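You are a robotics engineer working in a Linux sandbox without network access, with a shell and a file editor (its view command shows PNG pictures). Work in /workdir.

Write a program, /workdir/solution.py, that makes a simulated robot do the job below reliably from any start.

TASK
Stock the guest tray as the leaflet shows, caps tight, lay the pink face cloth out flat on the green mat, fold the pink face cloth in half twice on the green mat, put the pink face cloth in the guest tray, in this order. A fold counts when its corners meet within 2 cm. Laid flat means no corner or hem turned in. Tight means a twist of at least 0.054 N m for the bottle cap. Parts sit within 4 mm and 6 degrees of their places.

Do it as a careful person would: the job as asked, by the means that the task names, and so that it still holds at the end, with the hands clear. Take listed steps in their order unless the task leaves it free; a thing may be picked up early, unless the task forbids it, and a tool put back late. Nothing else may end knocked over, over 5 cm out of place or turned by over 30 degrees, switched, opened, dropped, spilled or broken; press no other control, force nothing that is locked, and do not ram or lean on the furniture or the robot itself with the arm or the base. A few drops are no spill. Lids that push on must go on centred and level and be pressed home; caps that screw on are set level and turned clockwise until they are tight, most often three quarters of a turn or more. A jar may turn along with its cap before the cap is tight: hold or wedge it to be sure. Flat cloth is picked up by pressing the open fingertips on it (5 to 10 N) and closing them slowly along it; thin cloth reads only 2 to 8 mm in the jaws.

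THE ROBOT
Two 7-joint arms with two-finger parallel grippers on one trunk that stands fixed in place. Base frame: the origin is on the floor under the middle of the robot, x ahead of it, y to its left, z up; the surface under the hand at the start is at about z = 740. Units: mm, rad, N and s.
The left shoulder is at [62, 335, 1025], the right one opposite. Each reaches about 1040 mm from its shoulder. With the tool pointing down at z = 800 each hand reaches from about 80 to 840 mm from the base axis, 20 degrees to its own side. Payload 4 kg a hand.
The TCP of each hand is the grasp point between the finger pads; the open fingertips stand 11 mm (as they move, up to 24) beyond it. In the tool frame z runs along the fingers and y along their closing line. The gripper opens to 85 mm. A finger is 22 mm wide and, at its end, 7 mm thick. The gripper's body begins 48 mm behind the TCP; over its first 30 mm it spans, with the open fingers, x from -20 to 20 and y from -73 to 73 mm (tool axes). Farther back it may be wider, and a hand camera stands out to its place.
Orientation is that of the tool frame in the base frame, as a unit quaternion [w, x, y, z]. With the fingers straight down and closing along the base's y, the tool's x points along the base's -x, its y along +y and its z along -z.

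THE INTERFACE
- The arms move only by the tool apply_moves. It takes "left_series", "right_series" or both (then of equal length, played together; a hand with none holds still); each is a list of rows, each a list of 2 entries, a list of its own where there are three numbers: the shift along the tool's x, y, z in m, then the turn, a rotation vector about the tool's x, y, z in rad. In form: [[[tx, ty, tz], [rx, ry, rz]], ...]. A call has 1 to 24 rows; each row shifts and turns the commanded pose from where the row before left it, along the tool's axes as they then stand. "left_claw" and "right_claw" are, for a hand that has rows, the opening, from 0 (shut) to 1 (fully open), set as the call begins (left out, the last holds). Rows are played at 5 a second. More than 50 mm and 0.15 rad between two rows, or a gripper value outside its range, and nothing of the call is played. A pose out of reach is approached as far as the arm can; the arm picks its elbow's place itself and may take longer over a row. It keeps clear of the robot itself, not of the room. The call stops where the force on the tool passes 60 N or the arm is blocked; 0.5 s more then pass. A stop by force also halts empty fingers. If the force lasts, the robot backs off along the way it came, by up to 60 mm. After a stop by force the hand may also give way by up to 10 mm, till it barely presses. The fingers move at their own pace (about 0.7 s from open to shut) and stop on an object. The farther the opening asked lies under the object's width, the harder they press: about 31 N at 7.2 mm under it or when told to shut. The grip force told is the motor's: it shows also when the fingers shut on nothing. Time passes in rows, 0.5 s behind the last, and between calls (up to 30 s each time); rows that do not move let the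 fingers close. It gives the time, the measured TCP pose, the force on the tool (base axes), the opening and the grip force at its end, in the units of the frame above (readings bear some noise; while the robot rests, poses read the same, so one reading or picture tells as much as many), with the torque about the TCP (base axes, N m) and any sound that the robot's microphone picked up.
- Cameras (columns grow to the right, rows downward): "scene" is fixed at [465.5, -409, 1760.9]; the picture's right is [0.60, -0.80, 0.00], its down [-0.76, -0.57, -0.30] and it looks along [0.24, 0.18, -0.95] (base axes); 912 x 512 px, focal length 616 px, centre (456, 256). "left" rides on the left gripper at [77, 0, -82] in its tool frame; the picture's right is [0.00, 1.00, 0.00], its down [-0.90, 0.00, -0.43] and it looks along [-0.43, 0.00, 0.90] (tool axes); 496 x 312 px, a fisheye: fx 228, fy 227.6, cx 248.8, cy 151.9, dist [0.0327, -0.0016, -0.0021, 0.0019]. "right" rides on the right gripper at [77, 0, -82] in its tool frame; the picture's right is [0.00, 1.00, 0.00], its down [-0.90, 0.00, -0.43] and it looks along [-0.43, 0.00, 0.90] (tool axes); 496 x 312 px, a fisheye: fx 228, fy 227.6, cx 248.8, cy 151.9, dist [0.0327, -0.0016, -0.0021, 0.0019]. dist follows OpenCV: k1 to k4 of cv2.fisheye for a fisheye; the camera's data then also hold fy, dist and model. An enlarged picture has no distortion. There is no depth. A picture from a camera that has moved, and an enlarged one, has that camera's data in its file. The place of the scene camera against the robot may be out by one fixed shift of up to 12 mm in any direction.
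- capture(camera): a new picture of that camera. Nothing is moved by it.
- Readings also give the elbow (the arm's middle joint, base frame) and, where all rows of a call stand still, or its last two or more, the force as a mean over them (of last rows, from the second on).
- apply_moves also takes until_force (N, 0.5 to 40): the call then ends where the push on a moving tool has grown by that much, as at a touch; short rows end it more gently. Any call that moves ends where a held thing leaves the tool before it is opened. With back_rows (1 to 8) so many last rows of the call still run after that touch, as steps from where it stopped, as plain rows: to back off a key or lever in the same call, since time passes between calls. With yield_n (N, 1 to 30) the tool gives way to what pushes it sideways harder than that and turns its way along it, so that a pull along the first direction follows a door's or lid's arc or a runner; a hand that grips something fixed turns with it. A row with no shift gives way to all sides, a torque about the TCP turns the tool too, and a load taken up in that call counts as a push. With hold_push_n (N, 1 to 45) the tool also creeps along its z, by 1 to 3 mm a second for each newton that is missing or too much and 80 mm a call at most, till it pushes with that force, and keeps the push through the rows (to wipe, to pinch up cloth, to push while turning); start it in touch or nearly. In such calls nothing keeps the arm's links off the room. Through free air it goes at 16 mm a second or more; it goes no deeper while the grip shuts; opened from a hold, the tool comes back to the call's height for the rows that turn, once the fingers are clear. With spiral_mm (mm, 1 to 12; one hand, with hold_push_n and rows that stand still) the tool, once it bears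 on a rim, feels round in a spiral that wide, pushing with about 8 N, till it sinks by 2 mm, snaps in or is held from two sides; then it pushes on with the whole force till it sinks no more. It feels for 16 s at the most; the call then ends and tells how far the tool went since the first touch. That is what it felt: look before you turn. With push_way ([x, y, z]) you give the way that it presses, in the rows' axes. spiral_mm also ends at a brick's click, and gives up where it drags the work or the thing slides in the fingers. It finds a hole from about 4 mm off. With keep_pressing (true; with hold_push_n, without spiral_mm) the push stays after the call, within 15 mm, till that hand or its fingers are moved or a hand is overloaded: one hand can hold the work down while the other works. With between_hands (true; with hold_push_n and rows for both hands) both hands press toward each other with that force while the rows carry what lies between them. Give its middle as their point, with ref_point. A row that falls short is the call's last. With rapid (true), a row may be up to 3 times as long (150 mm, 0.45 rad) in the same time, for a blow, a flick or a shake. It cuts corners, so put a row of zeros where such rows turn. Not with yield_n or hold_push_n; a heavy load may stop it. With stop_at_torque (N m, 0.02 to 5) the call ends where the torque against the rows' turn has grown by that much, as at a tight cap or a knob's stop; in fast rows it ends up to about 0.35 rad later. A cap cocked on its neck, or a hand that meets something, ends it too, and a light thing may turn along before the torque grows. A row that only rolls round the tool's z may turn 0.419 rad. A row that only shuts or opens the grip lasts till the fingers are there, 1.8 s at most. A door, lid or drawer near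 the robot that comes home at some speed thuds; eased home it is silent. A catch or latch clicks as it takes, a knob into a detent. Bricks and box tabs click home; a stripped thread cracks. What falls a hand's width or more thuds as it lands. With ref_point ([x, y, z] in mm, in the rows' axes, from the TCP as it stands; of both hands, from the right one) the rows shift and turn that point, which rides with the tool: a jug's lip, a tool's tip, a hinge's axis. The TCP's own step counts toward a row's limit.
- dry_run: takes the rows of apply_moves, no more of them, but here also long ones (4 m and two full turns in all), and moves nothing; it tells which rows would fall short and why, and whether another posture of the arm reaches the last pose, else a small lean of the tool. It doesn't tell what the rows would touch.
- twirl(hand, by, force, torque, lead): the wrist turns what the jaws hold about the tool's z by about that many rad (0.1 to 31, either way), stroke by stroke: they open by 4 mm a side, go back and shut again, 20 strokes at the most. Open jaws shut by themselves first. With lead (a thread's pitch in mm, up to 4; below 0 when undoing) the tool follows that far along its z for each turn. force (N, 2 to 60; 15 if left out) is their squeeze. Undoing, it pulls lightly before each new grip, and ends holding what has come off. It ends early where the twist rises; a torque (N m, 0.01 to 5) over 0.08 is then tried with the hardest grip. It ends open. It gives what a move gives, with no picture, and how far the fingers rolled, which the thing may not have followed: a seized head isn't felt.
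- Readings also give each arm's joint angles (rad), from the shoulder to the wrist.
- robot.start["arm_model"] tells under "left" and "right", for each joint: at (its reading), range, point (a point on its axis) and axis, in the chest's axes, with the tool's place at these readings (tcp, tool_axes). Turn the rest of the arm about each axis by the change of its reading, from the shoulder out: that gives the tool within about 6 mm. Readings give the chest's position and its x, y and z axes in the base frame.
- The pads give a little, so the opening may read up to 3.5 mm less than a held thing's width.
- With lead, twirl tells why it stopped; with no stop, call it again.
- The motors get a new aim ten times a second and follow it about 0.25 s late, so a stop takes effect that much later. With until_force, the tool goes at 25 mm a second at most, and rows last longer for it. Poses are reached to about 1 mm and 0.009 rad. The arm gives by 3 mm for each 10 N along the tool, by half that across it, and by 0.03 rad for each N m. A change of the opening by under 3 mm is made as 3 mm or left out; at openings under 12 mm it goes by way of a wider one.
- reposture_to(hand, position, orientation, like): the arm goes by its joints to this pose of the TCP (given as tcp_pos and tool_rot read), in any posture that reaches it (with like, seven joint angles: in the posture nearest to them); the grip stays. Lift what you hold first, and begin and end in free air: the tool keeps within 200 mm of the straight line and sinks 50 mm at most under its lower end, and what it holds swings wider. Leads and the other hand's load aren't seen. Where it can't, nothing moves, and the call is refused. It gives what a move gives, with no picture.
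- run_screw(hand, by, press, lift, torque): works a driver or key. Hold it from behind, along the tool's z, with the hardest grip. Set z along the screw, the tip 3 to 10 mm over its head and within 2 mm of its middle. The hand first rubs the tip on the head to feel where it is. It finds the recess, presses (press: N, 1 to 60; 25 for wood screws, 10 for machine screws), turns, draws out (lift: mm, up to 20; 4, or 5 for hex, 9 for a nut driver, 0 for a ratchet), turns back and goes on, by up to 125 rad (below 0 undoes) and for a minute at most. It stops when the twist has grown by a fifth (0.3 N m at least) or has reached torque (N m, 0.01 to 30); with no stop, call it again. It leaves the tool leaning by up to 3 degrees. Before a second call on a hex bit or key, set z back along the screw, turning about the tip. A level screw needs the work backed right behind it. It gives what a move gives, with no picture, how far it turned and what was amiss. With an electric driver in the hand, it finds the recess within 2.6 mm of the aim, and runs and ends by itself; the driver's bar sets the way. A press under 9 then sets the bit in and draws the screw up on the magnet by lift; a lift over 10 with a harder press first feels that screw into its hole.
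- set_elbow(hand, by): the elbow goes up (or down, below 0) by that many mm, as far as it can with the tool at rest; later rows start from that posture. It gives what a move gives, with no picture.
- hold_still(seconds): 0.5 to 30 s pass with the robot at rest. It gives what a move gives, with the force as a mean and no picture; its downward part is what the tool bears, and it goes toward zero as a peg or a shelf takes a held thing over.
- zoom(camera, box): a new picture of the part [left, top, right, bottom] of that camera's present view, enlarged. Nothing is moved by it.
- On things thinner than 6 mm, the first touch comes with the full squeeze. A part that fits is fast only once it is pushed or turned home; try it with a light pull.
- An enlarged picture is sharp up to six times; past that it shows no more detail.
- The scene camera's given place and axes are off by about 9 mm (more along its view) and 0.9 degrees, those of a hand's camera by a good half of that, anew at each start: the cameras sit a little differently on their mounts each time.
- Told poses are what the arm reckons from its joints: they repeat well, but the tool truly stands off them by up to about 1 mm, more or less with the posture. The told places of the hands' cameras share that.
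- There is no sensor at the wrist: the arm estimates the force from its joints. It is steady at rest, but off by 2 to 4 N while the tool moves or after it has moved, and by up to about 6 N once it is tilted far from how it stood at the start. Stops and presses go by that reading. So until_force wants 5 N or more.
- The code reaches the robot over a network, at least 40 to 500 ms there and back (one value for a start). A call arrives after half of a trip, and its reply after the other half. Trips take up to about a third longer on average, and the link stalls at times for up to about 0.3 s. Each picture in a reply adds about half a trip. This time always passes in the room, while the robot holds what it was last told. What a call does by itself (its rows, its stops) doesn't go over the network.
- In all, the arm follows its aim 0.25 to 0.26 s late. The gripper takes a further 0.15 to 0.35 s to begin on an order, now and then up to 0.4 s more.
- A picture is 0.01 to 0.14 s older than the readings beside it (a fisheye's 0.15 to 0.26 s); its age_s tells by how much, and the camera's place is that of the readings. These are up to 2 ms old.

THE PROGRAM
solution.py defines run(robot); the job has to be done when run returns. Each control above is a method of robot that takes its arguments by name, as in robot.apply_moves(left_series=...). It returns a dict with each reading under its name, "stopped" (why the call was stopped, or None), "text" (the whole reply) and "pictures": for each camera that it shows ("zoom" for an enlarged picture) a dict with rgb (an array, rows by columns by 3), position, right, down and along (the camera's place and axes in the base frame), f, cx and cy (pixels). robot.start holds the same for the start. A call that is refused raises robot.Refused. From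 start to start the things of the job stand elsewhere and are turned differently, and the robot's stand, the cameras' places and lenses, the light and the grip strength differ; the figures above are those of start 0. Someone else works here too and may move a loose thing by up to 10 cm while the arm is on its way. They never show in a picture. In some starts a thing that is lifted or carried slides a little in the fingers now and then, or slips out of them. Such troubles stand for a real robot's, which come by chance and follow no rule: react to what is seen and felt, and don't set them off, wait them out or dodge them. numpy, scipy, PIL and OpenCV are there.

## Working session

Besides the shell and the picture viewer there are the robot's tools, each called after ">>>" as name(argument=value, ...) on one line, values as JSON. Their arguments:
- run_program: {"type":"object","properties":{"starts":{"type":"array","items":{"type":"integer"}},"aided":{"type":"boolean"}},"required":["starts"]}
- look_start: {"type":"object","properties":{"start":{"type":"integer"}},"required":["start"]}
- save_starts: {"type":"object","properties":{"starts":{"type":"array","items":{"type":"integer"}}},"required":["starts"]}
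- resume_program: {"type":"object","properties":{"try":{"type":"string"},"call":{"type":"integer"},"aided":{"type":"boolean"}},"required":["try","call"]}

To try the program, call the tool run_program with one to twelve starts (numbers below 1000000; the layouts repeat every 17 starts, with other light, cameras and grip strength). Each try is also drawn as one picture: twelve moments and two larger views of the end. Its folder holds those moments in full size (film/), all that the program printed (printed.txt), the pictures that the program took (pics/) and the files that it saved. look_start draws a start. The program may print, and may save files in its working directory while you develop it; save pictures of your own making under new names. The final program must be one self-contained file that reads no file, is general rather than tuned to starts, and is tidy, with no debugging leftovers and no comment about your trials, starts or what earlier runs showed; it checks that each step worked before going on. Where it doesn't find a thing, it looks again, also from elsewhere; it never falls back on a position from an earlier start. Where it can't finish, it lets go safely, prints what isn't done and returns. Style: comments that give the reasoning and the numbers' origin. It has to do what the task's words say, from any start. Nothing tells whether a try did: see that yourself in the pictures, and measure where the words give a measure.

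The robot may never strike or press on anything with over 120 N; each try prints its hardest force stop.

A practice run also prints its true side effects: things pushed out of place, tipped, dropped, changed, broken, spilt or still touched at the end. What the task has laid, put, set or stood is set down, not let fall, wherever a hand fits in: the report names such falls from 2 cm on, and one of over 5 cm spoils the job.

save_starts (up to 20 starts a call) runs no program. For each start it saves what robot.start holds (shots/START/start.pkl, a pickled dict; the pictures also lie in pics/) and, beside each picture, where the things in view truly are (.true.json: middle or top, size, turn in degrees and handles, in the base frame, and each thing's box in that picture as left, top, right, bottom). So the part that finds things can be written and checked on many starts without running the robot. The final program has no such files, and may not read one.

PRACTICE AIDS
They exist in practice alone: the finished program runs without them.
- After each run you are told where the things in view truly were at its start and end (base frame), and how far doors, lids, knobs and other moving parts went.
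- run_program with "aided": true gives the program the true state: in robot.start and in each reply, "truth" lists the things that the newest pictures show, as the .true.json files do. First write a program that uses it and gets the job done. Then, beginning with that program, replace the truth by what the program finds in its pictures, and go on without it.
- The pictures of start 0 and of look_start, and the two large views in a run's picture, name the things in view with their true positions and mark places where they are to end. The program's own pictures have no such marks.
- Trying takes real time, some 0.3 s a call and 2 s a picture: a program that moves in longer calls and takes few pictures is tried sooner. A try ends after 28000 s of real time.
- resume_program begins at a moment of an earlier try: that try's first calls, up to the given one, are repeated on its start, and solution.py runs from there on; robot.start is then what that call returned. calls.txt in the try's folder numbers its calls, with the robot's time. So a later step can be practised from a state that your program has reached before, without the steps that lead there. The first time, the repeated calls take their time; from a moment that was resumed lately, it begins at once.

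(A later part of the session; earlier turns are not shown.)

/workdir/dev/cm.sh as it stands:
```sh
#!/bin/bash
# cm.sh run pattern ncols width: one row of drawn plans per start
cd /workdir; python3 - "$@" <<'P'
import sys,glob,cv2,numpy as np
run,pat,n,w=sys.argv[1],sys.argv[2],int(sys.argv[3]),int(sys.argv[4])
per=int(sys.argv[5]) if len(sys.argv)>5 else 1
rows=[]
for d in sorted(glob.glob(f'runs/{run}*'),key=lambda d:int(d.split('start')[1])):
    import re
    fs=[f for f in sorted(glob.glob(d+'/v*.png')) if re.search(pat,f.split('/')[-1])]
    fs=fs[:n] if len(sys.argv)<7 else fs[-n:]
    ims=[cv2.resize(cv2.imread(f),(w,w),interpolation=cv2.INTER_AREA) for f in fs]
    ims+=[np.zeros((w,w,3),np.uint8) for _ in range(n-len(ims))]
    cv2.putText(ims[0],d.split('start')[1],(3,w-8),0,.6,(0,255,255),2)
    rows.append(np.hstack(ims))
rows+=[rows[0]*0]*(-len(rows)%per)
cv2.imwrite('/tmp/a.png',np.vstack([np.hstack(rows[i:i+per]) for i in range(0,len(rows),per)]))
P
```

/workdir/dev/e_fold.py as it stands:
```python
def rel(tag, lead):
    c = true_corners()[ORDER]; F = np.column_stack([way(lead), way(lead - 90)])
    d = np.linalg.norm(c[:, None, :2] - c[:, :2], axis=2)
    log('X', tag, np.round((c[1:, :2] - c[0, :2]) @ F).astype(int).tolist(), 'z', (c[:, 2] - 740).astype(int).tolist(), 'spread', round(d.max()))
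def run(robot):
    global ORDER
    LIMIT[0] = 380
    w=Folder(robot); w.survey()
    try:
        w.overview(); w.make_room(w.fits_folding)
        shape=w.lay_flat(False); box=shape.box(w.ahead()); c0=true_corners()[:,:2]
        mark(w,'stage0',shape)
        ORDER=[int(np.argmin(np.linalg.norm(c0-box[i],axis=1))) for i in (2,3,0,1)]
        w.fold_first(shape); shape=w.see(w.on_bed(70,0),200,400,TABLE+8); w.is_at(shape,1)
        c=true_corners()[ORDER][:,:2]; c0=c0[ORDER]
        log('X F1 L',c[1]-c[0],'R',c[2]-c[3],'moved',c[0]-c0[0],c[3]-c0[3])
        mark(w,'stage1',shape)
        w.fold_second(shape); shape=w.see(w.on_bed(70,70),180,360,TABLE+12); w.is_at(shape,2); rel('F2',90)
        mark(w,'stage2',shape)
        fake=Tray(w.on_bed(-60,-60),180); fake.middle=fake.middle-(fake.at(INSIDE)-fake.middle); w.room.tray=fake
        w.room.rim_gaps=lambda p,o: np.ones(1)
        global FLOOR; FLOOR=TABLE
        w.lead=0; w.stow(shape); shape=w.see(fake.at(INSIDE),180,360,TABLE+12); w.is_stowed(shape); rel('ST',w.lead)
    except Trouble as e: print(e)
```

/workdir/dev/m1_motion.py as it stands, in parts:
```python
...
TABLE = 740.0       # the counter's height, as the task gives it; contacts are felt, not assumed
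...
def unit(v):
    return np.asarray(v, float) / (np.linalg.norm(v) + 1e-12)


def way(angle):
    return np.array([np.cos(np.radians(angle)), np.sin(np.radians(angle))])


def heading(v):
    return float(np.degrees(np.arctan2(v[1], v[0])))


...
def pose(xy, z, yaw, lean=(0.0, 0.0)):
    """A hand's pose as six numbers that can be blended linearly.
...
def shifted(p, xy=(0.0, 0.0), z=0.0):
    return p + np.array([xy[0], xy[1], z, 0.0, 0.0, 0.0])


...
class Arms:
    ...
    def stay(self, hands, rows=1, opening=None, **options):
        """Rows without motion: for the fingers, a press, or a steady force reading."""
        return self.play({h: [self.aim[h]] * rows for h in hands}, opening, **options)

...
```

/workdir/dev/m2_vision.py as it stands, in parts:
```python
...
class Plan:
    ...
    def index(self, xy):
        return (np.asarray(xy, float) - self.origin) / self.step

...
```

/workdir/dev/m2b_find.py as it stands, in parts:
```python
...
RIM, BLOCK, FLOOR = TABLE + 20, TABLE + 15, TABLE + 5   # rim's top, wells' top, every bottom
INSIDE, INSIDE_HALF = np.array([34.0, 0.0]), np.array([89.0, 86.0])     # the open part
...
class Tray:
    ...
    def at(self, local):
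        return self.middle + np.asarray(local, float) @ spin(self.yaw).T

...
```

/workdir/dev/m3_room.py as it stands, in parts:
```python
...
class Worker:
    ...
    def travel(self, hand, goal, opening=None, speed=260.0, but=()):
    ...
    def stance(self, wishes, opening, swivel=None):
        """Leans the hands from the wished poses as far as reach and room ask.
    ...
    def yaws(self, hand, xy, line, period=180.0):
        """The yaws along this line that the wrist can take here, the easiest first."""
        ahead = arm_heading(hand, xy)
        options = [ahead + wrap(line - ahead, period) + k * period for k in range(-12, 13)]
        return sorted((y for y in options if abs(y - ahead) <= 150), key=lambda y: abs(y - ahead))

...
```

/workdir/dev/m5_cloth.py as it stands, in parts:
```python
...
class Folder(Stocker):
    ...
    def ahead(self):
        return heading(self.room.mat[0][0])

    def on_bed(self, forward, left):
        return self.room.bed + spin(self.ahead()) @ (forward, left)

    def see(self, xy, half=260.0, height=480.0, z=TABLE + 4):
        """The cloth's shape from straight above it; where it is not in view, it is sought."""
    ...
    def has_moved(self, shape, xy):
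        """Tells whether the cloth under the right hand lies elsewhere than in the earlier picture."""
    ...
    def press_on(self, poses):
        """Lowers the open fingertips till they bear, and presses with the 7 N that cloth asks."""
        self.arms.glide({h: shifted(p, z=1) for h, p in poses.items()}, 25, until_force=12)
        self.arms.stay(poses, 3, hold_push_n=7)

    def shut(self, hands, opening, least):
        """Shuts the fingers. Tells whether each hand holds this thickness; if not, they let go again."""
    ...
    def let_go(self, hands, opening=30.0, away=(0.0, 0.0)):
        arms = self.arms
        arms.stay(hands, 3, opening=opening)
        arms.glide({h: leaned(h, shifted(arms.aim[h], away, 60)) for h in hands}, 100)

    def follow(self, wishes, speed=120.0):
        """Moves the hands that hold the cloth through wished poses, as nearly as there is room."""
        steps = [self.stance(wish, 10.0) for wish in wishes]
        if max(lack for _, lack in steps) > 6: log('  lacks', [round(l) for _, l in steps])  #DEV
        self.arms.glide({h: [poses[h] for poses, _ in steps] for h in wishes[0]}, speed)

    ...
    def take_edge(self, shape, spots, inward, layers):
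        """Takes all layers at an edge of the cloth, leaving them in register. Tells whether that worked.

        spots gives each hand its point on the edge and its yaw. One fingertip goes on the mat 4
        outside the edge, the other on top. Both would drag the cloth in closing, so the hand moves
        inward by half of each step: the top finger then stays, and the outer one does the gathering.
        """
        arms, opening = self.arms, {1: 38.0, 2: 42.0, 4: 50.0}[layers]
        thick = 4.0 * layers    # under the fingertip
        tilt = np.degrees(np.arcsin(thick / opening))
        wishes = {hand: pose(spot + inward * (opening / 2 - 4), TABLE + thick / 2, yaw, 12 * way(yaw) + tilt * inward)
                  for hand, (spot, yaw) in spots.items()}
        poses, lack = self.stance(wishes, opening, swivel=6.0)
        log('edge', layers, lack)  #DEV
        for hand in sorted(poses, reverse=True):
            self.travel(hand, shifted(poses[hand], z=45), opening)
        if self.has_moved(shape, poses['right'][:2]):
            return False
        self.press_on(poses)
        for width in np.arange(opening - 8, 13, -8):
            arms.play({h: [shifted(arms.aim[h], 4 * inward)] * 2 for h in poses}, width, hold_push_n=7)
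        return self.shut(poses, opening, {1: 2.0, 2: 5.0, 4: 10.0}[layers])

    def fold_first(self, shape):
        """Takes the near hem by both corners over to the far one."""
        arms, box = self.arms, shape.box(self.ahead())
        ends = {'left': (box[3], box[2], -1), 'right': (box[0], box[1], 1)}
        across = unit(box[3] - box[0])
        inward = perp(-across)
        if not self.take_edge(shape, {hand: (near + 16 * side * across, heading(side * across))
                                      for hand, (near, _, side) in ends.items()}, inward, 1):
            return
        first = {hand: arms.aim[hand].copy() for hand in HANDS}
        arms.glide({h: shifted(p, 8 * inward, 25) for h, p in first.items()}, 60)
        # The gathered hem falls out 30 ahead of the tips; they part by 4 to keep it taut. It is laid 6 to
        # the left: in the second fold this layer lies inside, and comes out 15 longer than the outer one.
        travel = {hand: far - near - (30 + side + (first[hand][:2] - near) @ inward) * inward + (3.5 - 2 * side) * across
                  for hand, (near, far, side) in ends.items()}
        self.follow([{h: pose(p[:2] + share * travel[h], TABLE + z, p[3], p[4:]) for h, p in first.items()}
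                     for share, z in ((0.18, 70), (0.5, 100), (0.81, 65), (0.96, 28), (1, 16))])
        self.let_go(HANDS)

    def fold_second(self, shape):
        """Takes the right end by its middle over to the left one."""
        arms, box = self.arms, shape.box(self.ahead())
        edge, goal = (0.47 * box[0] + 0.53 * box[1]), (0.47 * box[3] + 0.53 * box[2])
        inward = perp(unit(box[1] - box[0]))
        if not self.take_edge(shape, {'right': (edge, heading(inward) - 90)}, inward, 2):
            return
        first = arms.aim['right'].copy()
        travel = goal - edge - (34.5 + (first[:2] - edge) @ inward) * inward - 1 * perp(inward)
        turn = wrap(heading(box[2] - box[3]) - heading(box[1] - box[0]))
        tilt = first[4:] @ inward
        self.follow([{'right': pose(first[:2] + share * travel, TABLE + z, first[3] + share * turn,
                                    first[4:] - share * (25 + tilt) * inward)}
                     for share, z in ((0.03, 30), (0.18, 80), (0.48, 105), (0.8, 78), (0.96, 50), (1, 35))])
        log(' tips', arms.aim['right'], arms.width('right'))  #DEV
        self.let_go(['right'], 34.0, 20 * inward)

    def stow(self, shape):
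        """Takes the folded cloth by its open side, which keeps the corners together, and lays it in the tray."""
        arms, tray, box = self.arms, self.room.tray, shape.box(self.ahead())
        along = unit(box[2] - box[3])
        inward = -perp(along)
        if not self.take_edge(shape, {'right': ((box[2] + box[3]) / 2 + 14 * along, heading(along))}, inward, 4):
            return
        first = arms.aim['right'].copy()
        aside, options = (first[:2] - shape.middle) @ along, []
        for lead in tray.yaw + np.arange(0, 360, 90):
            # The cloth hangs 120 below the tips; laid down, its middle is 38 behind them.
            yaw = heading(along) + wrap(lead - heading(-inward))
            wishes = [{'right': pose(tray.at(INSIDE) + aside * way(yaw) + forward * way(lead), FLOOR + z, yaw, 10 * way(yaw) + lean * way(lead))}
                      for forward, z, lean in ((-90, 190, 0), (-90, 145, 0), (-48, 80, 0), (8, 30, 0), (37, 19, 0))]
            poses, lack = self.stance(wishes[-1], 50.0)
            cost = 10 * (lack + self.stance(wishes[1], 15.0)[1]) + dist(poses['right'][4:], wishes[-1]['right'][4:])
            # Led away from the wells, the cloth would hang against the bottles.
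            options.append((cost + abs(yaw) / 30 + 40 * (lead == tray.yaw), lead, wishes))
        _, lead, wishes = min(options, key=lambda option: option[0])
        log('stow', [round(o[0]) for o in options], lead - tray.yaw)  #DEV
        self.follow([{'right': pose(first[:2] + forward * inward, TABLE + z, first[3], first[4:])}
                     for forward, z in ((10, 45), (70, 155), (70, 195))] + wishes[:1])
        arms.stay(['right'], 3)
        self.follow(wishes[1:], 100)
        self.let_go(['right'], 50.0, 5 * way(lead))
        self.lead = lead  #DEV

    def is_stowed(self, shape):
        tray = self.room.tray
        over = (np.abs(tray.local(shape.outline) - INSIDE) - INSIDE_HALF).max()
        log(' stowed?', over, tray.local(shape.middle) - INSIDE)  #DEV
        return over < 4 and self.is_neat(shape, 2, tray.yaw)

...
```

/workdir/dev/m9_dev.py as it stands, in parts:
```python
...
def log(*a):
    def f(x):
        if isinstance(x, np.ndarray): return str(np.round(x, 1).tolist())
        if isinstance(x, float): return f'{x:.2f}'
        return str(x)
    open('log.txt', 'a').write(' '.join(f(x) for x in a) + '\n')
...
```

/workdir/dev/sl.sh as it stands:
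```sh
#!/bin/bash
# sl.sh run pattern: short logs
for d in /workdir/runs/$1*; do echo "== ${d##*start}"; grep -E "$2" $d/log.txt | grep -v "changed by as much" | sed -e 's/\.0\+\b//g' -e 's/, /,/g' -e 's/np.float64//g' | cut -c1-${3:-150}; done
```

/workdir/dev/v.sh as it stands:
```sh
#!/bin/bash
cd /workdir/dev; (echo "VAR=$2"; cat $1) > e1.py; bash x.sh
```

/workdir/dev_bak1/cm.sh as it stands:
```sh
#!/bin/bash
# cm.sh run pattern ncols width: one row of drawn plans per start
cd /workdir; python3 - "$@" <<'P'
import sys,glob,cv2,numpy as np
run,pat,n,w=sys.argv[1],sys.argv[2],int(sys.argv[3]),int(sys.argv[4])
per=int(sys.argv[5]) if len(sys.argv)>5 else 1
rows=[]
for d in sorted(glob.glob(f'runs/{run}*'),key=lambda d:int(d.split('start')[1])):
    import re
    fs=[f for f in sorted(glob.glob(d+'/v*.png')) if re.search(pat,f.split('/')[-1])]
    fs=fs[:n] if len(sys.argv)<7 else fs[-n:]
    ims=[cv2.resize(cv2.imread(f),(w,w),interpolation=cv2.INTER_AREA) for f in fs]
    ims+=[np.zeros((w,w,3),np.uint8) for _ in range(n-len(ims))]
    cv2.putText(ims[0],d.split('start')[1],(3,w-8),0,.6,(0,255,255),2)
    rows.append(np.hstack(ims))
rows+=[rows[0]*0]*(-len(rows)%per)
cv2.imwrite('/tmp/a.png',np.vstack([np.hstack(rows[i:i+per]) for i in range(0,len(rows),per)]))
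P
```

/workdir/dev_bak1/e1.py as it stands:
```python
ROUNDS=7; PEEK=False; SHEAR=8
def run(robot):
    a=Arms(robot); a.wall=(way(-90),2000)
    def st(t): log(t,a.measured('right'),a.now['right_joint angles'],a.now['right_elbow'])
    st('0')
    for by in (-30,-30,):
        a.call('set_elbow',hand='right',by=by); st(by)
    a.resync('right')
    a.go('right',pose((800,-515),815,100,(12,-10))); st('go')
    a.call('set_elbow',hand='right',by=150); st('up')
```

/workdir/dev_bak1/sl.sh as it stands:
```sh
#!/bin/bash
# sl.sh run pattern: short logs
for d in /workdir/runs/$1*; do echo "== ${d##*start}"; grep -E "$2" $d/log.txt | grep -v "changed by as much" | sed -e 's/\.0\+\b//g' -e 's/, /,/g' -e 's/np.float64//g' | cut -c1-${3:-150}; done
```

View /tmp/a.png

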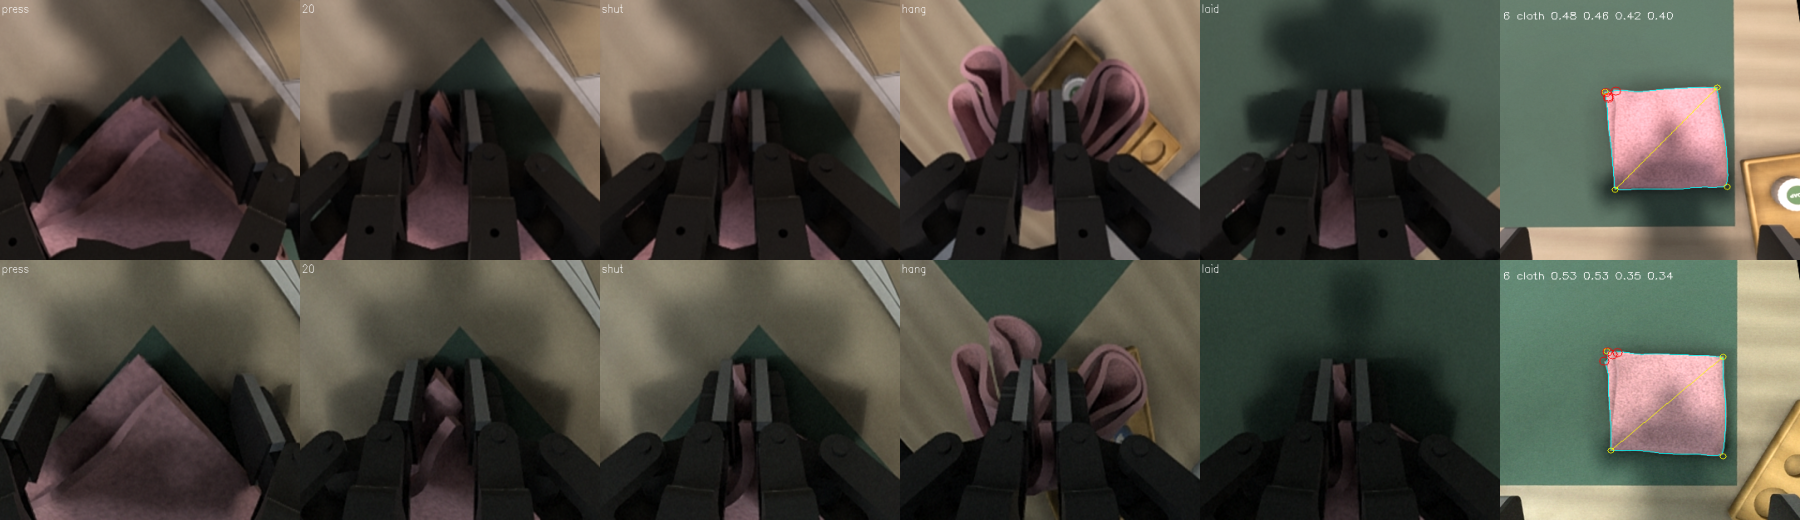

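```bash
cd /workdir; python3 - <<'E'
p='dev/m5_cloth.py'; s=open(p).read()
a=s.index("    def stow(self, shape):"); b=s.index("    def is_stowed(self, shape):")
s=s[:a]+'''    def stow(self, shape):
        """Takes the folded cloth where its four corners lie, which keeps them together, and lays it in the tray."""
        arms, tray, box = self.arms, self.room.tray, shape.box(self.ahead())
        out = unit(unit(box[2] - box[3]) + unit(box[2] - box[1]))
        # Both fingertips go on the mat, 5 outside the hems, and square the layers as they close.
        poses, _ = self.stance({'right': pose(box[2] - 35 * out, TABLE, heading(out), 10 * out)}, 80.0, swivel=4.0)
        self.travel('right', shifted(poses['right'], z=45), 80.0)
        if self.has_moved(shape, poses['right'][:2]):
            return
        self.press_on(poses)
        for width in (60, 40, 20):
            arms.stay(poses, 2, opening=width, hold_push_n=7)
        if not self.shut(poses, 60.0, 4.0):
            return
        first, options = arms.aim['right'].copy(), []
        # The diagonal that passes the soap is used: on the other the cloth would brush the bottles.
        for yaw in self.yaws('right', tray.middle, tray.yaw + 45):
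            # The cloth hangs 185 below the tips; laid down, its middle is 79 behind them.
            wishes = [{'right': pose(tray.at(INSIDE) + forward * way(yaw), FLOOR + z, yaw, 12 * way(yaw))}
                      for forward, z in ((-85, 235), (-85, 180), (-28, 100), (45, 35), (75, 17))]
            options.append((self.stance(wishes[-1], 50.0)[1] + self.stance(wishes[1], 15.0)[1] + abs(yaw - first[3]) / 60, wishes))
        wishes = min(options, key=lambda option: option[0])[1]
        log('stow', [round(o[0], 1) for o in options], wishes[0]['right'][3])  #DEV
        self.follow([{'right': pose(first[:2] - back * out, TABLE + z, first[3], first[4:])}
                     for back, z in ((10, 45), (80, 180), (80, 240))] + wishes[:1])
        arms.stay(['right'], 3)
        self.follow(wishes[1:], 100)
        self.lead = wishes[0]['right'][3] + 45  #DEV
        log(' held', arms.width('right'))  #DEV
        self.let_go(['right'], 50.0, 5 * way(wishes[0]['right'][3]))

'''+s[b:]
s=s.replace("(30 + side + (first","(26.5 + 2.5 * side + (first").replace("(34.5 + (first[:2] - edge)","(32 + (first[:2] - edge)")
s=s.replace("{1: 38.0, 2: 42.0, 4: 50.0}[layers]","34.0 + 4 * layers").replace("{1: 2.0, 2: 5.0, 4: 10.0}[layers]","3.0 * layers - 1")
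open(p,'w').write(s)
p='dev/e_fold.py'; s=open(p).read()
a=s.index("        fake=Tray"); b=s.index("    except Trouble")
s=s[:a]+'''        w.room.rim_gaps=lambda p,o: np.ones(1)
        global FLOOR; FLOOR=TABLE
        for place in ((-20,-20),(-30,-30)):
            fake=Tray(w.on_bed(*place),0); fake.middle=fake.middle-(fake.at(INSIDE)-fake.middle); w.room.tray=fake
            w.lead=0; w.stow(shape); shape=w.see(fake.at(INSIDE),180,360,TABLE+12); w.is_stowed(shape); rel('ST',w.lead)
'''+s[b:]
s=s.replace("380","400")
open(p,'w').write(s)
E
bash dev/v.sh e_fold.py 0
```

```text
built
```

>>> run_program(starts=[238,239,240,241], aided=true)

```text
start 238: the program ran to its end; ended at 274 s after 140 calls; force stops 0; side effects: none; picture: runs/044_start238/film.png
truly, at the start (base frame, mm): guest tray middle [530.0, -300.0, 750.0], turned 70.0 degrees; little shampoo bottle middle [514.0, -206.0, 780.0], turned 70.0 degrees; little lotion bottle middle [481.0, -299.0, 780.0], turned 70.0 degrees; round soap middle [595.0, -240.0, 757.0], turned 70.0 degrees; bottle cap middle [539.0, -273.0, 753.0], turned 70.0 degrees; bottle cap middle [570.0, -335.0, 753.0], turned 70.0 degrees; pink face cloth middle [792.0, -425.0, 761.0], its own corners [[814.0, -353.0, 744.0], [739.0, -418.0, 743.0], [773.0, -565.0, 743.0], [892.0, -370.0, 744.0]], 33% lying open; green mat top [640.0, -115.0, 740.0], turned -90.0 degrees; guest tray inside top [541.0, -268.0, 745.0], turned 70.0 degrees; yellow t-shirt middle [624.0, 154.0, 763.0], its own corners (two of the hem, then the upper outer ends) [[535.0, 135.0, 742.0], [605.0, 76.0, 755.0], [679.0, 67.0, 751.0], [589.0, 256.0, 741.0]], the middle of its top edge [731.0, 122.0, 754.0], 24% lying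 open
truly, at the end (base frame, mm): guest tray middle [479.0, -428.0, 750.0], turned 69.0 degrees; little shampoo bottle middle [465.0, -334.0, 780.0], turned 69.0 degrees; little lotion bottle middle [430.0, -426.0, 780.0], turned 69.0 degrees; round soap middle [544.0, -369.0, 757.0], turned 69.0 degrees; bottle cap middle [488.0, -401.0, 753.0], turned 69.0 degrees; bottle cap middle [518.0, -464.0, 753.0], turned 69.0 degrees; pink face cloth middle [631.0, -142.0, 756.0], its own corners [[675.0, -70.0, 744.0], [684.0, -66.0, 754.0], [688.0, -72.0, 761.0], [688.0, -83.0, 743.0]], 23% lying open; green mat top [640.0, -115.0, 740.0], turned -90.0 degrees; guest tray inside top [490.0, -396.0, 745.0], turned 69.0 degrees; folded blue t-shirt middle [611.0, 394.0, 770.0], turned -89.0 degrees; folded blue t-shirt middle [607.0, 387.0, 750.0], turned -91.0 degrees; yellow t-shirt middle [624.0, 154.0, 763.0], its own corners (two of the hem, then the upper outer ends) [[535.0, 135.0, 742.0], [605.0, 76.0, 755.0], [679.0, 67.0, 751.0], [589.0, 256.0, 741.0]], the middle of its top edge [731.0, 122.0, 754.0], 24% lying open; guest tray leaflet middle [942.0, -33.0, 873.0], turned -82.0 degrees

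start 239: the program ran to its end; ended at 348 s after 178 calls; force stops 0; side effects: none; picture: runs/044_start239/film.png
truly, at the start (base frame, mm): guest tray middle [461.0, -379.0, 750.0], turned -162.0 degrees; little shampoo bottle middle [396.0, -449.0, 780.0], turned -162.0 degrees; little lotion bottle middle [490.0, -418.0, 780.0], turned -162.0 degrees; round soap middle [374.0, -364.0, 757.0], turned -162.0 degrees; bottle cap middle [434.0, -388.0, 753.0], turned -162.0 degrees; bottle cap middle [464.0, -325.0, 753.0], turned -162.0 degrees; pink face cloth middle [770.0, -436.0, 761.0], its own corners [[791.0, -364.0, 743.0], [716.0, -425.0, 743.0], [737.0, -574.0, 743.0], [875.0, -385.0, 744.0]], 35% lying open; green mat top [640.0, -115.0, 740.0], turned -90.0 degrees; guest tray inside top [429.0, -389.0, 745.0], turned -162.0 degrees; yellow t-shirt middle [624.0, 155.0, 763.0], its own corners (two of the hem, then the upper outer ends) [[535.0, 135.0, 742.0], [605.0, 76.0, 755.0], [679.0, 67.0, 751.0], [589.0, 256.0, 741.0]], the middle of its top edge [731.0, 122.0, 754.0], 24% lying open
truly, at the end (base frame, mm): guest tray middle [462.0, -397.0, 750.0], turned -169.0 degrees; little shampoo bottle middle [390.0, -459.0, 780.0], turned -169.0 degrees; little lotion bottle middle [487.0, -439.0, 780.0], turned -169.0 degrees; round soap middle [378.0, -372.0, 757.0], turned -169.0 degrees; bottle cap middle [435.0, -403.0, 753.0], turned -169.0 degrees; bottle cap middle [472.0, -344.0, 753.0], turned -169.0 degrees; pink face cloth middle [631.0, -147.0, 754.0], its own corners [[688.0, -79.0, 749.0], [706.0, -83.0, 746.0], [702.0, -91.0, 756.0], [689.0, -89.0, 743.0]], 26% lying open; green mat top [640.0,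 -115.0, 740.0], turned -90.0 degrees; guest tray inside top [430.0, -404.0, 745.0], turned -169.0 degrees; folded blue t-shirt middle [611.0, 394.0, 770.0], turned -89.0 degrees; folded blue t-shirt middle [607.0, 387.0, 750.0], turned -91.0 degrees; yellow t-shirt middle [624.0, 155.0, 763.0], its own corners (two of the hem, then the upper outer ends) [[535.0, 135.0, 742.0], [605.0, 76.0, 755.0], [679.0, 67.0, 751.0], [589.0, 256.0, 741.0]], the middle of its top edge [731.0, 122.0, 754.0], 24% lying open; guest tray leaflet middle [952.0, -22.0, 873.0], turned -87.0 degrees

start 240: the program ran to its end; ended at 401 s after 198 calls; force stops 0; side effects: face cloth is still touched; picture: runs/044_start240/film.png
truly, at the start (base frame, mm): guest tray middle [545.0, -383.0, 750.0], turned 69.0 degrees; little shampoo bottle middle [531.0, -289.0, 780.0], turned 69.0 degrees; little lotion bottle middle [496.0, -382.0, 780.0], turned 69.0 degrees; round soap middle [611.0, -325.0, 757.0], turned 69.0 degrees; bottle cap middle [555.0, -357.0, 753.0], turned 69.0 degrees; bottle cap middle [584.0, -420.0, 753.0], turned 69.0 degrees; pink face cloth middle [850.0, -446.0, 763.0], its own corners [[855.0, -372.0, 745.0], [803.0, -455.0, 743.0], [880.0, -582.0, 743.0], [922.0, -366.0, 744.0]], 32% lying open; green mat top [690.0, -165.0, 740.0], turned -90.0 degrees; guest tray inside top [557.0, -352.0, 745.0], turned 69.0 degrees; yellow t-shirt middle [674.0, 104.0, 763.0], its own corners (two of the hem, then the upper outer ends) [[585.0, 85.0, 742.0], [655.0, 26.0, 755.0], [729.0, 17.0, 751.0], [639.0, 206.0, 741.0]], the middle of its top edge [781.0, 72.0, 754.0], 24% lying open
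truly, at the end (base frame, mm): guest tray middle [516.0, -471.0, 750.0], turned 68.0 degrees; little shampoo bottle middle [504.0, -377.0, 780.0], turned 68.0 degrees; little lotion bottle middle [467.0, -468.0, 780.0], turned 68.0 degrees; round soap middle [583.0, -414.0, 757.0], turned 68.0 degrees; bottle cap middle [526.0, -445.0, 753.0], turned 68.0 degrees; bottle cap middle [554.0, -508.0, 753.0], turned 68.0 degrees; pink face cloth middle [686.0, -187.0, 756.0], its own corners [[750.0, -114.0, 760.0], [742.0, -119.0, 754.0], [736.0, -119.0, 751.0], [747.0, -128.0, 767.0]], 23% lying open; green mat top [690.0, -165.0, 740.0], turned -90.0 degrees; guest tray inside top [528.0, -440.0, 745.0], turned 68.0 degrees; guest tray leaflet middle [967.0, -142.0, 873.0], turned -92.0 degrees; yellow t-shirt middle [674.0, 104.0, 763.0], its own corners (two of the hem, then the upper outer ends) [[585.0, 85.0, 742.0], [655.0, 26.0, 755.0], [729.0, 17.0, 751.0], [639.0, 206.0, 741.0]], the middle of its top edge [781.0, 72.0, 754.0], 24% lying open; folded blue t-shirt middle [661.0, 344.0, 770.0], turned -89.0 degrees; folded blue t-shirt middle [657.0, 337.0, 750.0], turned -91.0 degrees
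time limit of development

start 241: the program ran to its end; ended at 401 s after 168 calls; force stops 0; side effects: none; picture: runs/044_start241/film.png
truly, at the start (base frame, mm): guest tray middle [508.0, -359.0, 750.0], turned -54.0 degrees; little shampoo bottle middle [593.0, -400.0, 780.0], turned -54.0 degrees; little lotion bottle middle [536.0, -319.0, 780.0], turned -54.0 degrees; round soap middle [520.0, -446.0, 757.0], turned -54.0 degrees; bottle cap middle [524.0, -382.0, 753.0], turned -54.0 degrees; bottle cap middle [455.0, -372.0, 753.0], turned -54.0 degrees; pink face cloth middle [772.0, -415.0, 762.0], its own corners [[813.0, -356.0, 746.0], [722.0, -398.0, 743.0], [730.0, -549.0, 743.0], [871.0, -377.0, 744.0]], 32% lying open; green mat top [640.0, -115.0, 740.0], turned -90.0 degrees; guest tray inside top [527.0, -386.0, 745.0], turned -54.0 degrees; yellow t-shirt middle [624.0, 154.0, 763.0], its own corners (two of the hem, then the upper outer ends) [[535.0, 135.0, 742.0], [605.0, 76.0, 755.0], [679.0, 67.0, 751.0], [589.0, 256.0, 741.0]], the middle of its top edge [731.0, 122.0, 754.0], 24% lying open; guest tray leaflet middle [923.0, 3.0, 873.0], turned -89.0 degrees
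truly, at the end (base frame, mm): guest tray middle [428.0, -380.0, 750.0], turned -31.0 degrees; little shampoo bottle middle [523.0, -383.0, 780.0], turned -31.0 degrees; little lotion bottle middle [438.0, -332.0, 780.0], turned -31.0 degrees; round soap middle [474.0, -455.0, 757.0], turned -31.0 degrees; bottle cap middle [452.0, -394.0, 753.0], turned -31.0 degrees; bottle cap middle [385.0, -412.0, 753.0], turned -31.0 degrees; pink face cloth middle [569.0, -115.0, 745.0], its own corners [[502.0, 24.0, 743.0], [483.0, -249.0, 743.0], [694.0, -256.0, 743.0], [697.0, 23.0, 744.0]], 85% lying open; green mat top [640.0, -115.0, 740.0], turned -90.0 degrees; guest tray inside top [457.0, -397.0, 745.0], turned -31.0 degrees; folded blue t-shirt middle [611.0, 394.0, 770.0], turned -89.0 degrees; folded blue t-shirt middle [607.0, 387.0, 750.0], turned -91.0 degrees; yellow t-shirt middle [624.0, 154.0, 763.0], its own corners (two of the hem, then the upper outer ends) [[535.0, 135.0, 742.0], [605.0, 76.0, 755.0], [679.0, 67.0, 751.0], [589.0, 256.0, 741.0]], the middle of its top edge [731.0, 122.0, 754.0], 24% lying open
time limit of development
```

```bash
cd /workdir; bash dev/sl.sh 044 'X|pinch|neat|stowed|^holds|^tow|lacks|MARK|held|taut|beyond' 150; bash dev/cm.sh 044 cloth 10 195
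```

```text
== 238
 beyond 284.23
holds False 0.33 []
tow [868.7,-384.5] False
 pinch [('r',7.3,[747,-35,18,-13])]
 beyond -17.17
holds False 0.49 [((0.41),16,0,(0,0)),((0.03),49,0,(0,0)),((0.02),75,180,(0,1))]
 pinch [('l',4.3,[745,-15,12,-4]),('r',4.1,[744,148,7,-4])]
 taut 234.84 4.10 4.10
 beyond -7.79
 neat? 0 [-2.7,-5.5,-5.1,-0.9] 4.85
MARK stage0 145.50
 pinch [('l',5.9,[743,-89,7,-12]),('r',4.1,[744,91,6,13])]
 beyond -5.09
 neat? 1 [-2.2,-2.2,-4,0.6] 3.55
X F1 L [-3,4] R [-5,2] moved [5,0] [3,0]
MARK stage1 184.80
 pinch [('r',8.4,[746,1,12,11])]
 beyond 3.07
 neat? 2 [3.7,12.3,8.8,-8.4] 13.01
X F2 [[4,-2],[15,-2],[-3,7]] z [3,9,15,27] spread 20
MARK stage2 208.40
 pinch [('r',4.3,[744,48,14,16])]
 held 4.30
 stowed? -1 [-4.3,-14.3]
 neat? 2 [2.9,-3.9,-12.3,4.3] 7.45
X ST [[-3,6],[8,9],[-3,13]] z [3,4,12,18] spread 13
 pinch [('r',8.4,[742,46,7,7])]
 held 8.10
 stowed? -8 [-2.3,0.6]
 neat? 2 [2.3,-4.5,-29.2,4.7] 10.62
X ST [[13,-13],[17,-4],[11,0]] z [3,4,14,21] spread 18
== 239
 beyond 293.39
holds False 0.34 []
tow [852.6,-396.3] False
 pinch [('r',4.8,[746,-42,15,-13])]
 beyond -16.10
holds False 0.54 [((0.79),16,0,(0,0)),((0.1),52,0,(0,0)),((0.04),75,180,(0,1))]
 pinch [('l',4.5,[745,-21,12,-5]),('r',3.8,[744,146,9,-6])]
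 taut 247.62 3.50 3.80
 beyond -1.99
 neat? 0 [1.2,-3.1,-14.7,1.1] 16.39
holds False 0.97 [((0.54),46,180,(0,0)),((0.45),57,0,(1,0)),((0.1),1,0,(0,0)),((0.06),41,0,(0,0))]
 pinch [('l',3.8,[745,-94,-0,-12]),('r',4.5,[745,90,1,12])]
 taut 226.58 3.20 3.80
 beyond 7.71
holds False 0.98 [((0.94),1,0,(0,0)),((0.59),36,0,(0,0)),((0.53),45,180,(0,0)),((0.6),30,0,(0,0)),((0.05),47,180,(0,0))]
 pinch [('l',4.5,[745,-89,1,-12]),('r',4.5,[744,90,0,12])]
 taut 225.62 4.50 3.80
 beyond -18.85
 neat? 0 [-5.3,-0.3,-1.8,0.9] 3.79
MARK stage0 220.70
 pinch [('l',3.5,[744,-88,7,-12]),('r',5.1,[744,92,6,12])]
 beyond -11.09
 neat? 1 [-1.9,-0.7,2.2,2.4] 3.37
X F1 L [3,4] R [-1,2] moved [7,0] [4,1]
MARK stage1 256.40
 pinch [('r',8,[746,2,12,12])]
 beyond -1.48
 neat? 2 [3,9.2,12.3,-2.3] 7.34
X F2 [[4,2],[9,10],[-7,12]] z [3,9,14,24] spread 16
MARK stage2 280
 pinch [('r',6.4,[744,45,14,15])]
 held 6.40
 stowed? -5.60 [-1.6,-7.9]
 neat? 2 [3.6,4.9,-5.8,3.9] 6.88
X ST [[12,-5],[17,2],[6,2]] z [3,8,14,21] spread 17
 pinch [('r',7.7,[742,44,8,7])]
 held 7.70
 stowed? -10 [1.9,-3.7]
 neat? 2 [6.2,0.9,-4.9,4.9] 8.96
X ST [[10,-1],[6,17],[-2,13]] z [3,9,6,16] spread 18
== 240
 beyond 255.02
holds False 0.32 []
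tow [886.4,-555.3] False
 pinch [('r',3.5,[748,-14,26,-7])]
 beyond -0.69
holds False 0.29 [((0.07),22,0,(0,0))]
 pinch [('l',5.6,[746,-183,20,-1]),('r',6.3,[749,-2,29,-1])]
 taut 266.07 4.50 4.50
 beyond -9.78
holds True 0.46 [((0.16),78,180,(0,1)),((0.1),87,180,(0,0)),((0.03),36,0,(0,0)),((0.02),51,0,(0,0))]
 pinch [('l',8.8,[749,-52,11,-13]),('r',10.5,[748,18,9,3])]
 taut 176.98 7.70 8.80
 beyond 29.41
holds False 0.50 [((0.16),29,0,(0,0))]
 pinch [('l',5.2,[750,-10,27,-5]),('r',4.9,[745,151,2,-1])]
 taut 231.22 4.50 3.80
 beyond -12.07
 neat? 0 [-10.8,-4.9,-0.5,0.6] 5.11
holds False 0.97 [((0.56),46,180,(0,0)),((0.55),46,0,(0,0)),((0.15),141,180,(0,1)),((0.1),1,0,(0,0))]
 pinch [('l',4.5,[745,-89,1,-12]),('r',5.2,[744,97,-1,12])]
 taut 228.89 3.80 4.50
 beyond 1.87
 neat? 0 [-2.3,1.6,-0.9,-2.1] 3.17
MARK stage0 289.80
 pinch [('l',4.9,[744,-89,7,-12]),('r',4.9,[744,91,6,12])]
 beyond -20.05
 neat? 1 [1,2.2,0.1,5.5] 2.73
X F1 L [6,-1] R [1,-1] moved [-1,1] [3,1]
MARK stage1 328.30
 pinch [('r',8.8,[745,1,12,12])]
 beyond -13.42
 neat? 2 [2,8,8.9,1.4] 10.35
X F2 [[-1,8],[6,14],[-7,11]] z [3,9,16,22] spread 15
MARK stage2 354.60
 pinch [('r',8.8,[743,44,9,8])]
 held 8.80
 stowed? -8 [-2.4,-8.5]
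 neat? 2 [6.3,-3.7,-18.7,1.8] 8.80
X ST [[0,8],[6,15],[-8,15]] z [3,7,11,21] spread 17
== 241
 beyond 269.23
holds False 0.32 []
tow [847.6,-389.4] False
 pinch [('r',4.4,[746,-49,14,-16])]
 beyond -12.14
holds False 0.42 [((0.73),13,0,(0,0)),((0.03),73,180,(0,1))]
 pinch [('l',4.4,[745,-29,10,-6]),('r',4.4,[743,137,-2,2])]
 taut 228.90 4.40 4.40
 beyond -6.26
 neat? 0 [-29.5,-4.8,-32.4,2.2] 6.12
holds False 0.88 [((0.72),25,0,(0,0)),((0.42),46,180,(0,0)),((0.38),32,0,(0,0)),((0.18),58,0,(1,0)),((0.05),60,180,(0,0))]
 pinch [('l',4.4,[747,-73,10,-29]),('r',4.8,[745,85,1,12])]
 taut 225.13 4 4
 beyond -12.16
 neat? 0 [-32.8,-5,-30.2,1.7] 4.75
holds False 0.88 [((0.71),25,0,(0,0)),((0.52),46,180,(0,0)),((0.37),42,0,(0,0)),((0.22),65,0,(1,0)),((0.04),62,180,(0,0))]
 pinch [('l',4.4,[747,-81,5,-29]),('r',3.6,[746,78,5,20])]
 taut 222.31 4 3.60
 beyond -12.18
 neat? 0 [-32,-2.7,-32.2,1.8] 4.58
holds False 0.88 [((0.78),18,0,(0,0)),((0.53),45,180,(0,0)),((0.37),33,0,(0,0)),((0.21),59,0,(1,0)),((0.05),60,180,(0,0))]
 pinch [('l',4.8,[747,-78,6,-28]),('r',4.4,[744,86,1,13])]
 taut 229.63 4.40 4
 beyond -15.87
 neat? 0 [-33.2,-2.6,-32.5,1.9] 4.76
holds False 0.88 [((0.47),45,180,(0,0)),((0.6),20,0,(0,0)),((0.37),33,0,(0,0)),((0.14),65,0,(1,0)),((0.03),75,0,(0,0))]
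 pinch [('l',4.4,[747,-78,6,-29]),('r',4.4,[745,86,1,14])]
 taut 225.32 4.40 4
 beyond -15.86
 neat? 0 [-34.9,-2,-30.9,1.1] 4.40
holds False 0.88 [((0.54),45,180,(0,0)),((0.69),23,0,(0,0)),((0.4),35,0,(0,0)),((0.18),63,0,(1,0)),((0.1),0,0,(0,0))]
 pinch [('l',4.4,[746,-78,6,-28]),('r',4.8,[744,84,2,16])]
 taut 224.17 4 4
 beyond -16.05
 neat? 0 [-32.4,-5,-31.2,2] 4.65
holds False 0.88 [((0.56),45,180,(0,0)),((0.4),36,0,(0,0)),((0.41),24,0,(0,0)),((0.14),64,0,(1,0)),((0.1),0,0,(0,0))]
 pinch [('l',7.2,[746,-90,1,-12]),('r',8.4,[746,92,1,12])]
 taut 229.35 4.40 8
```

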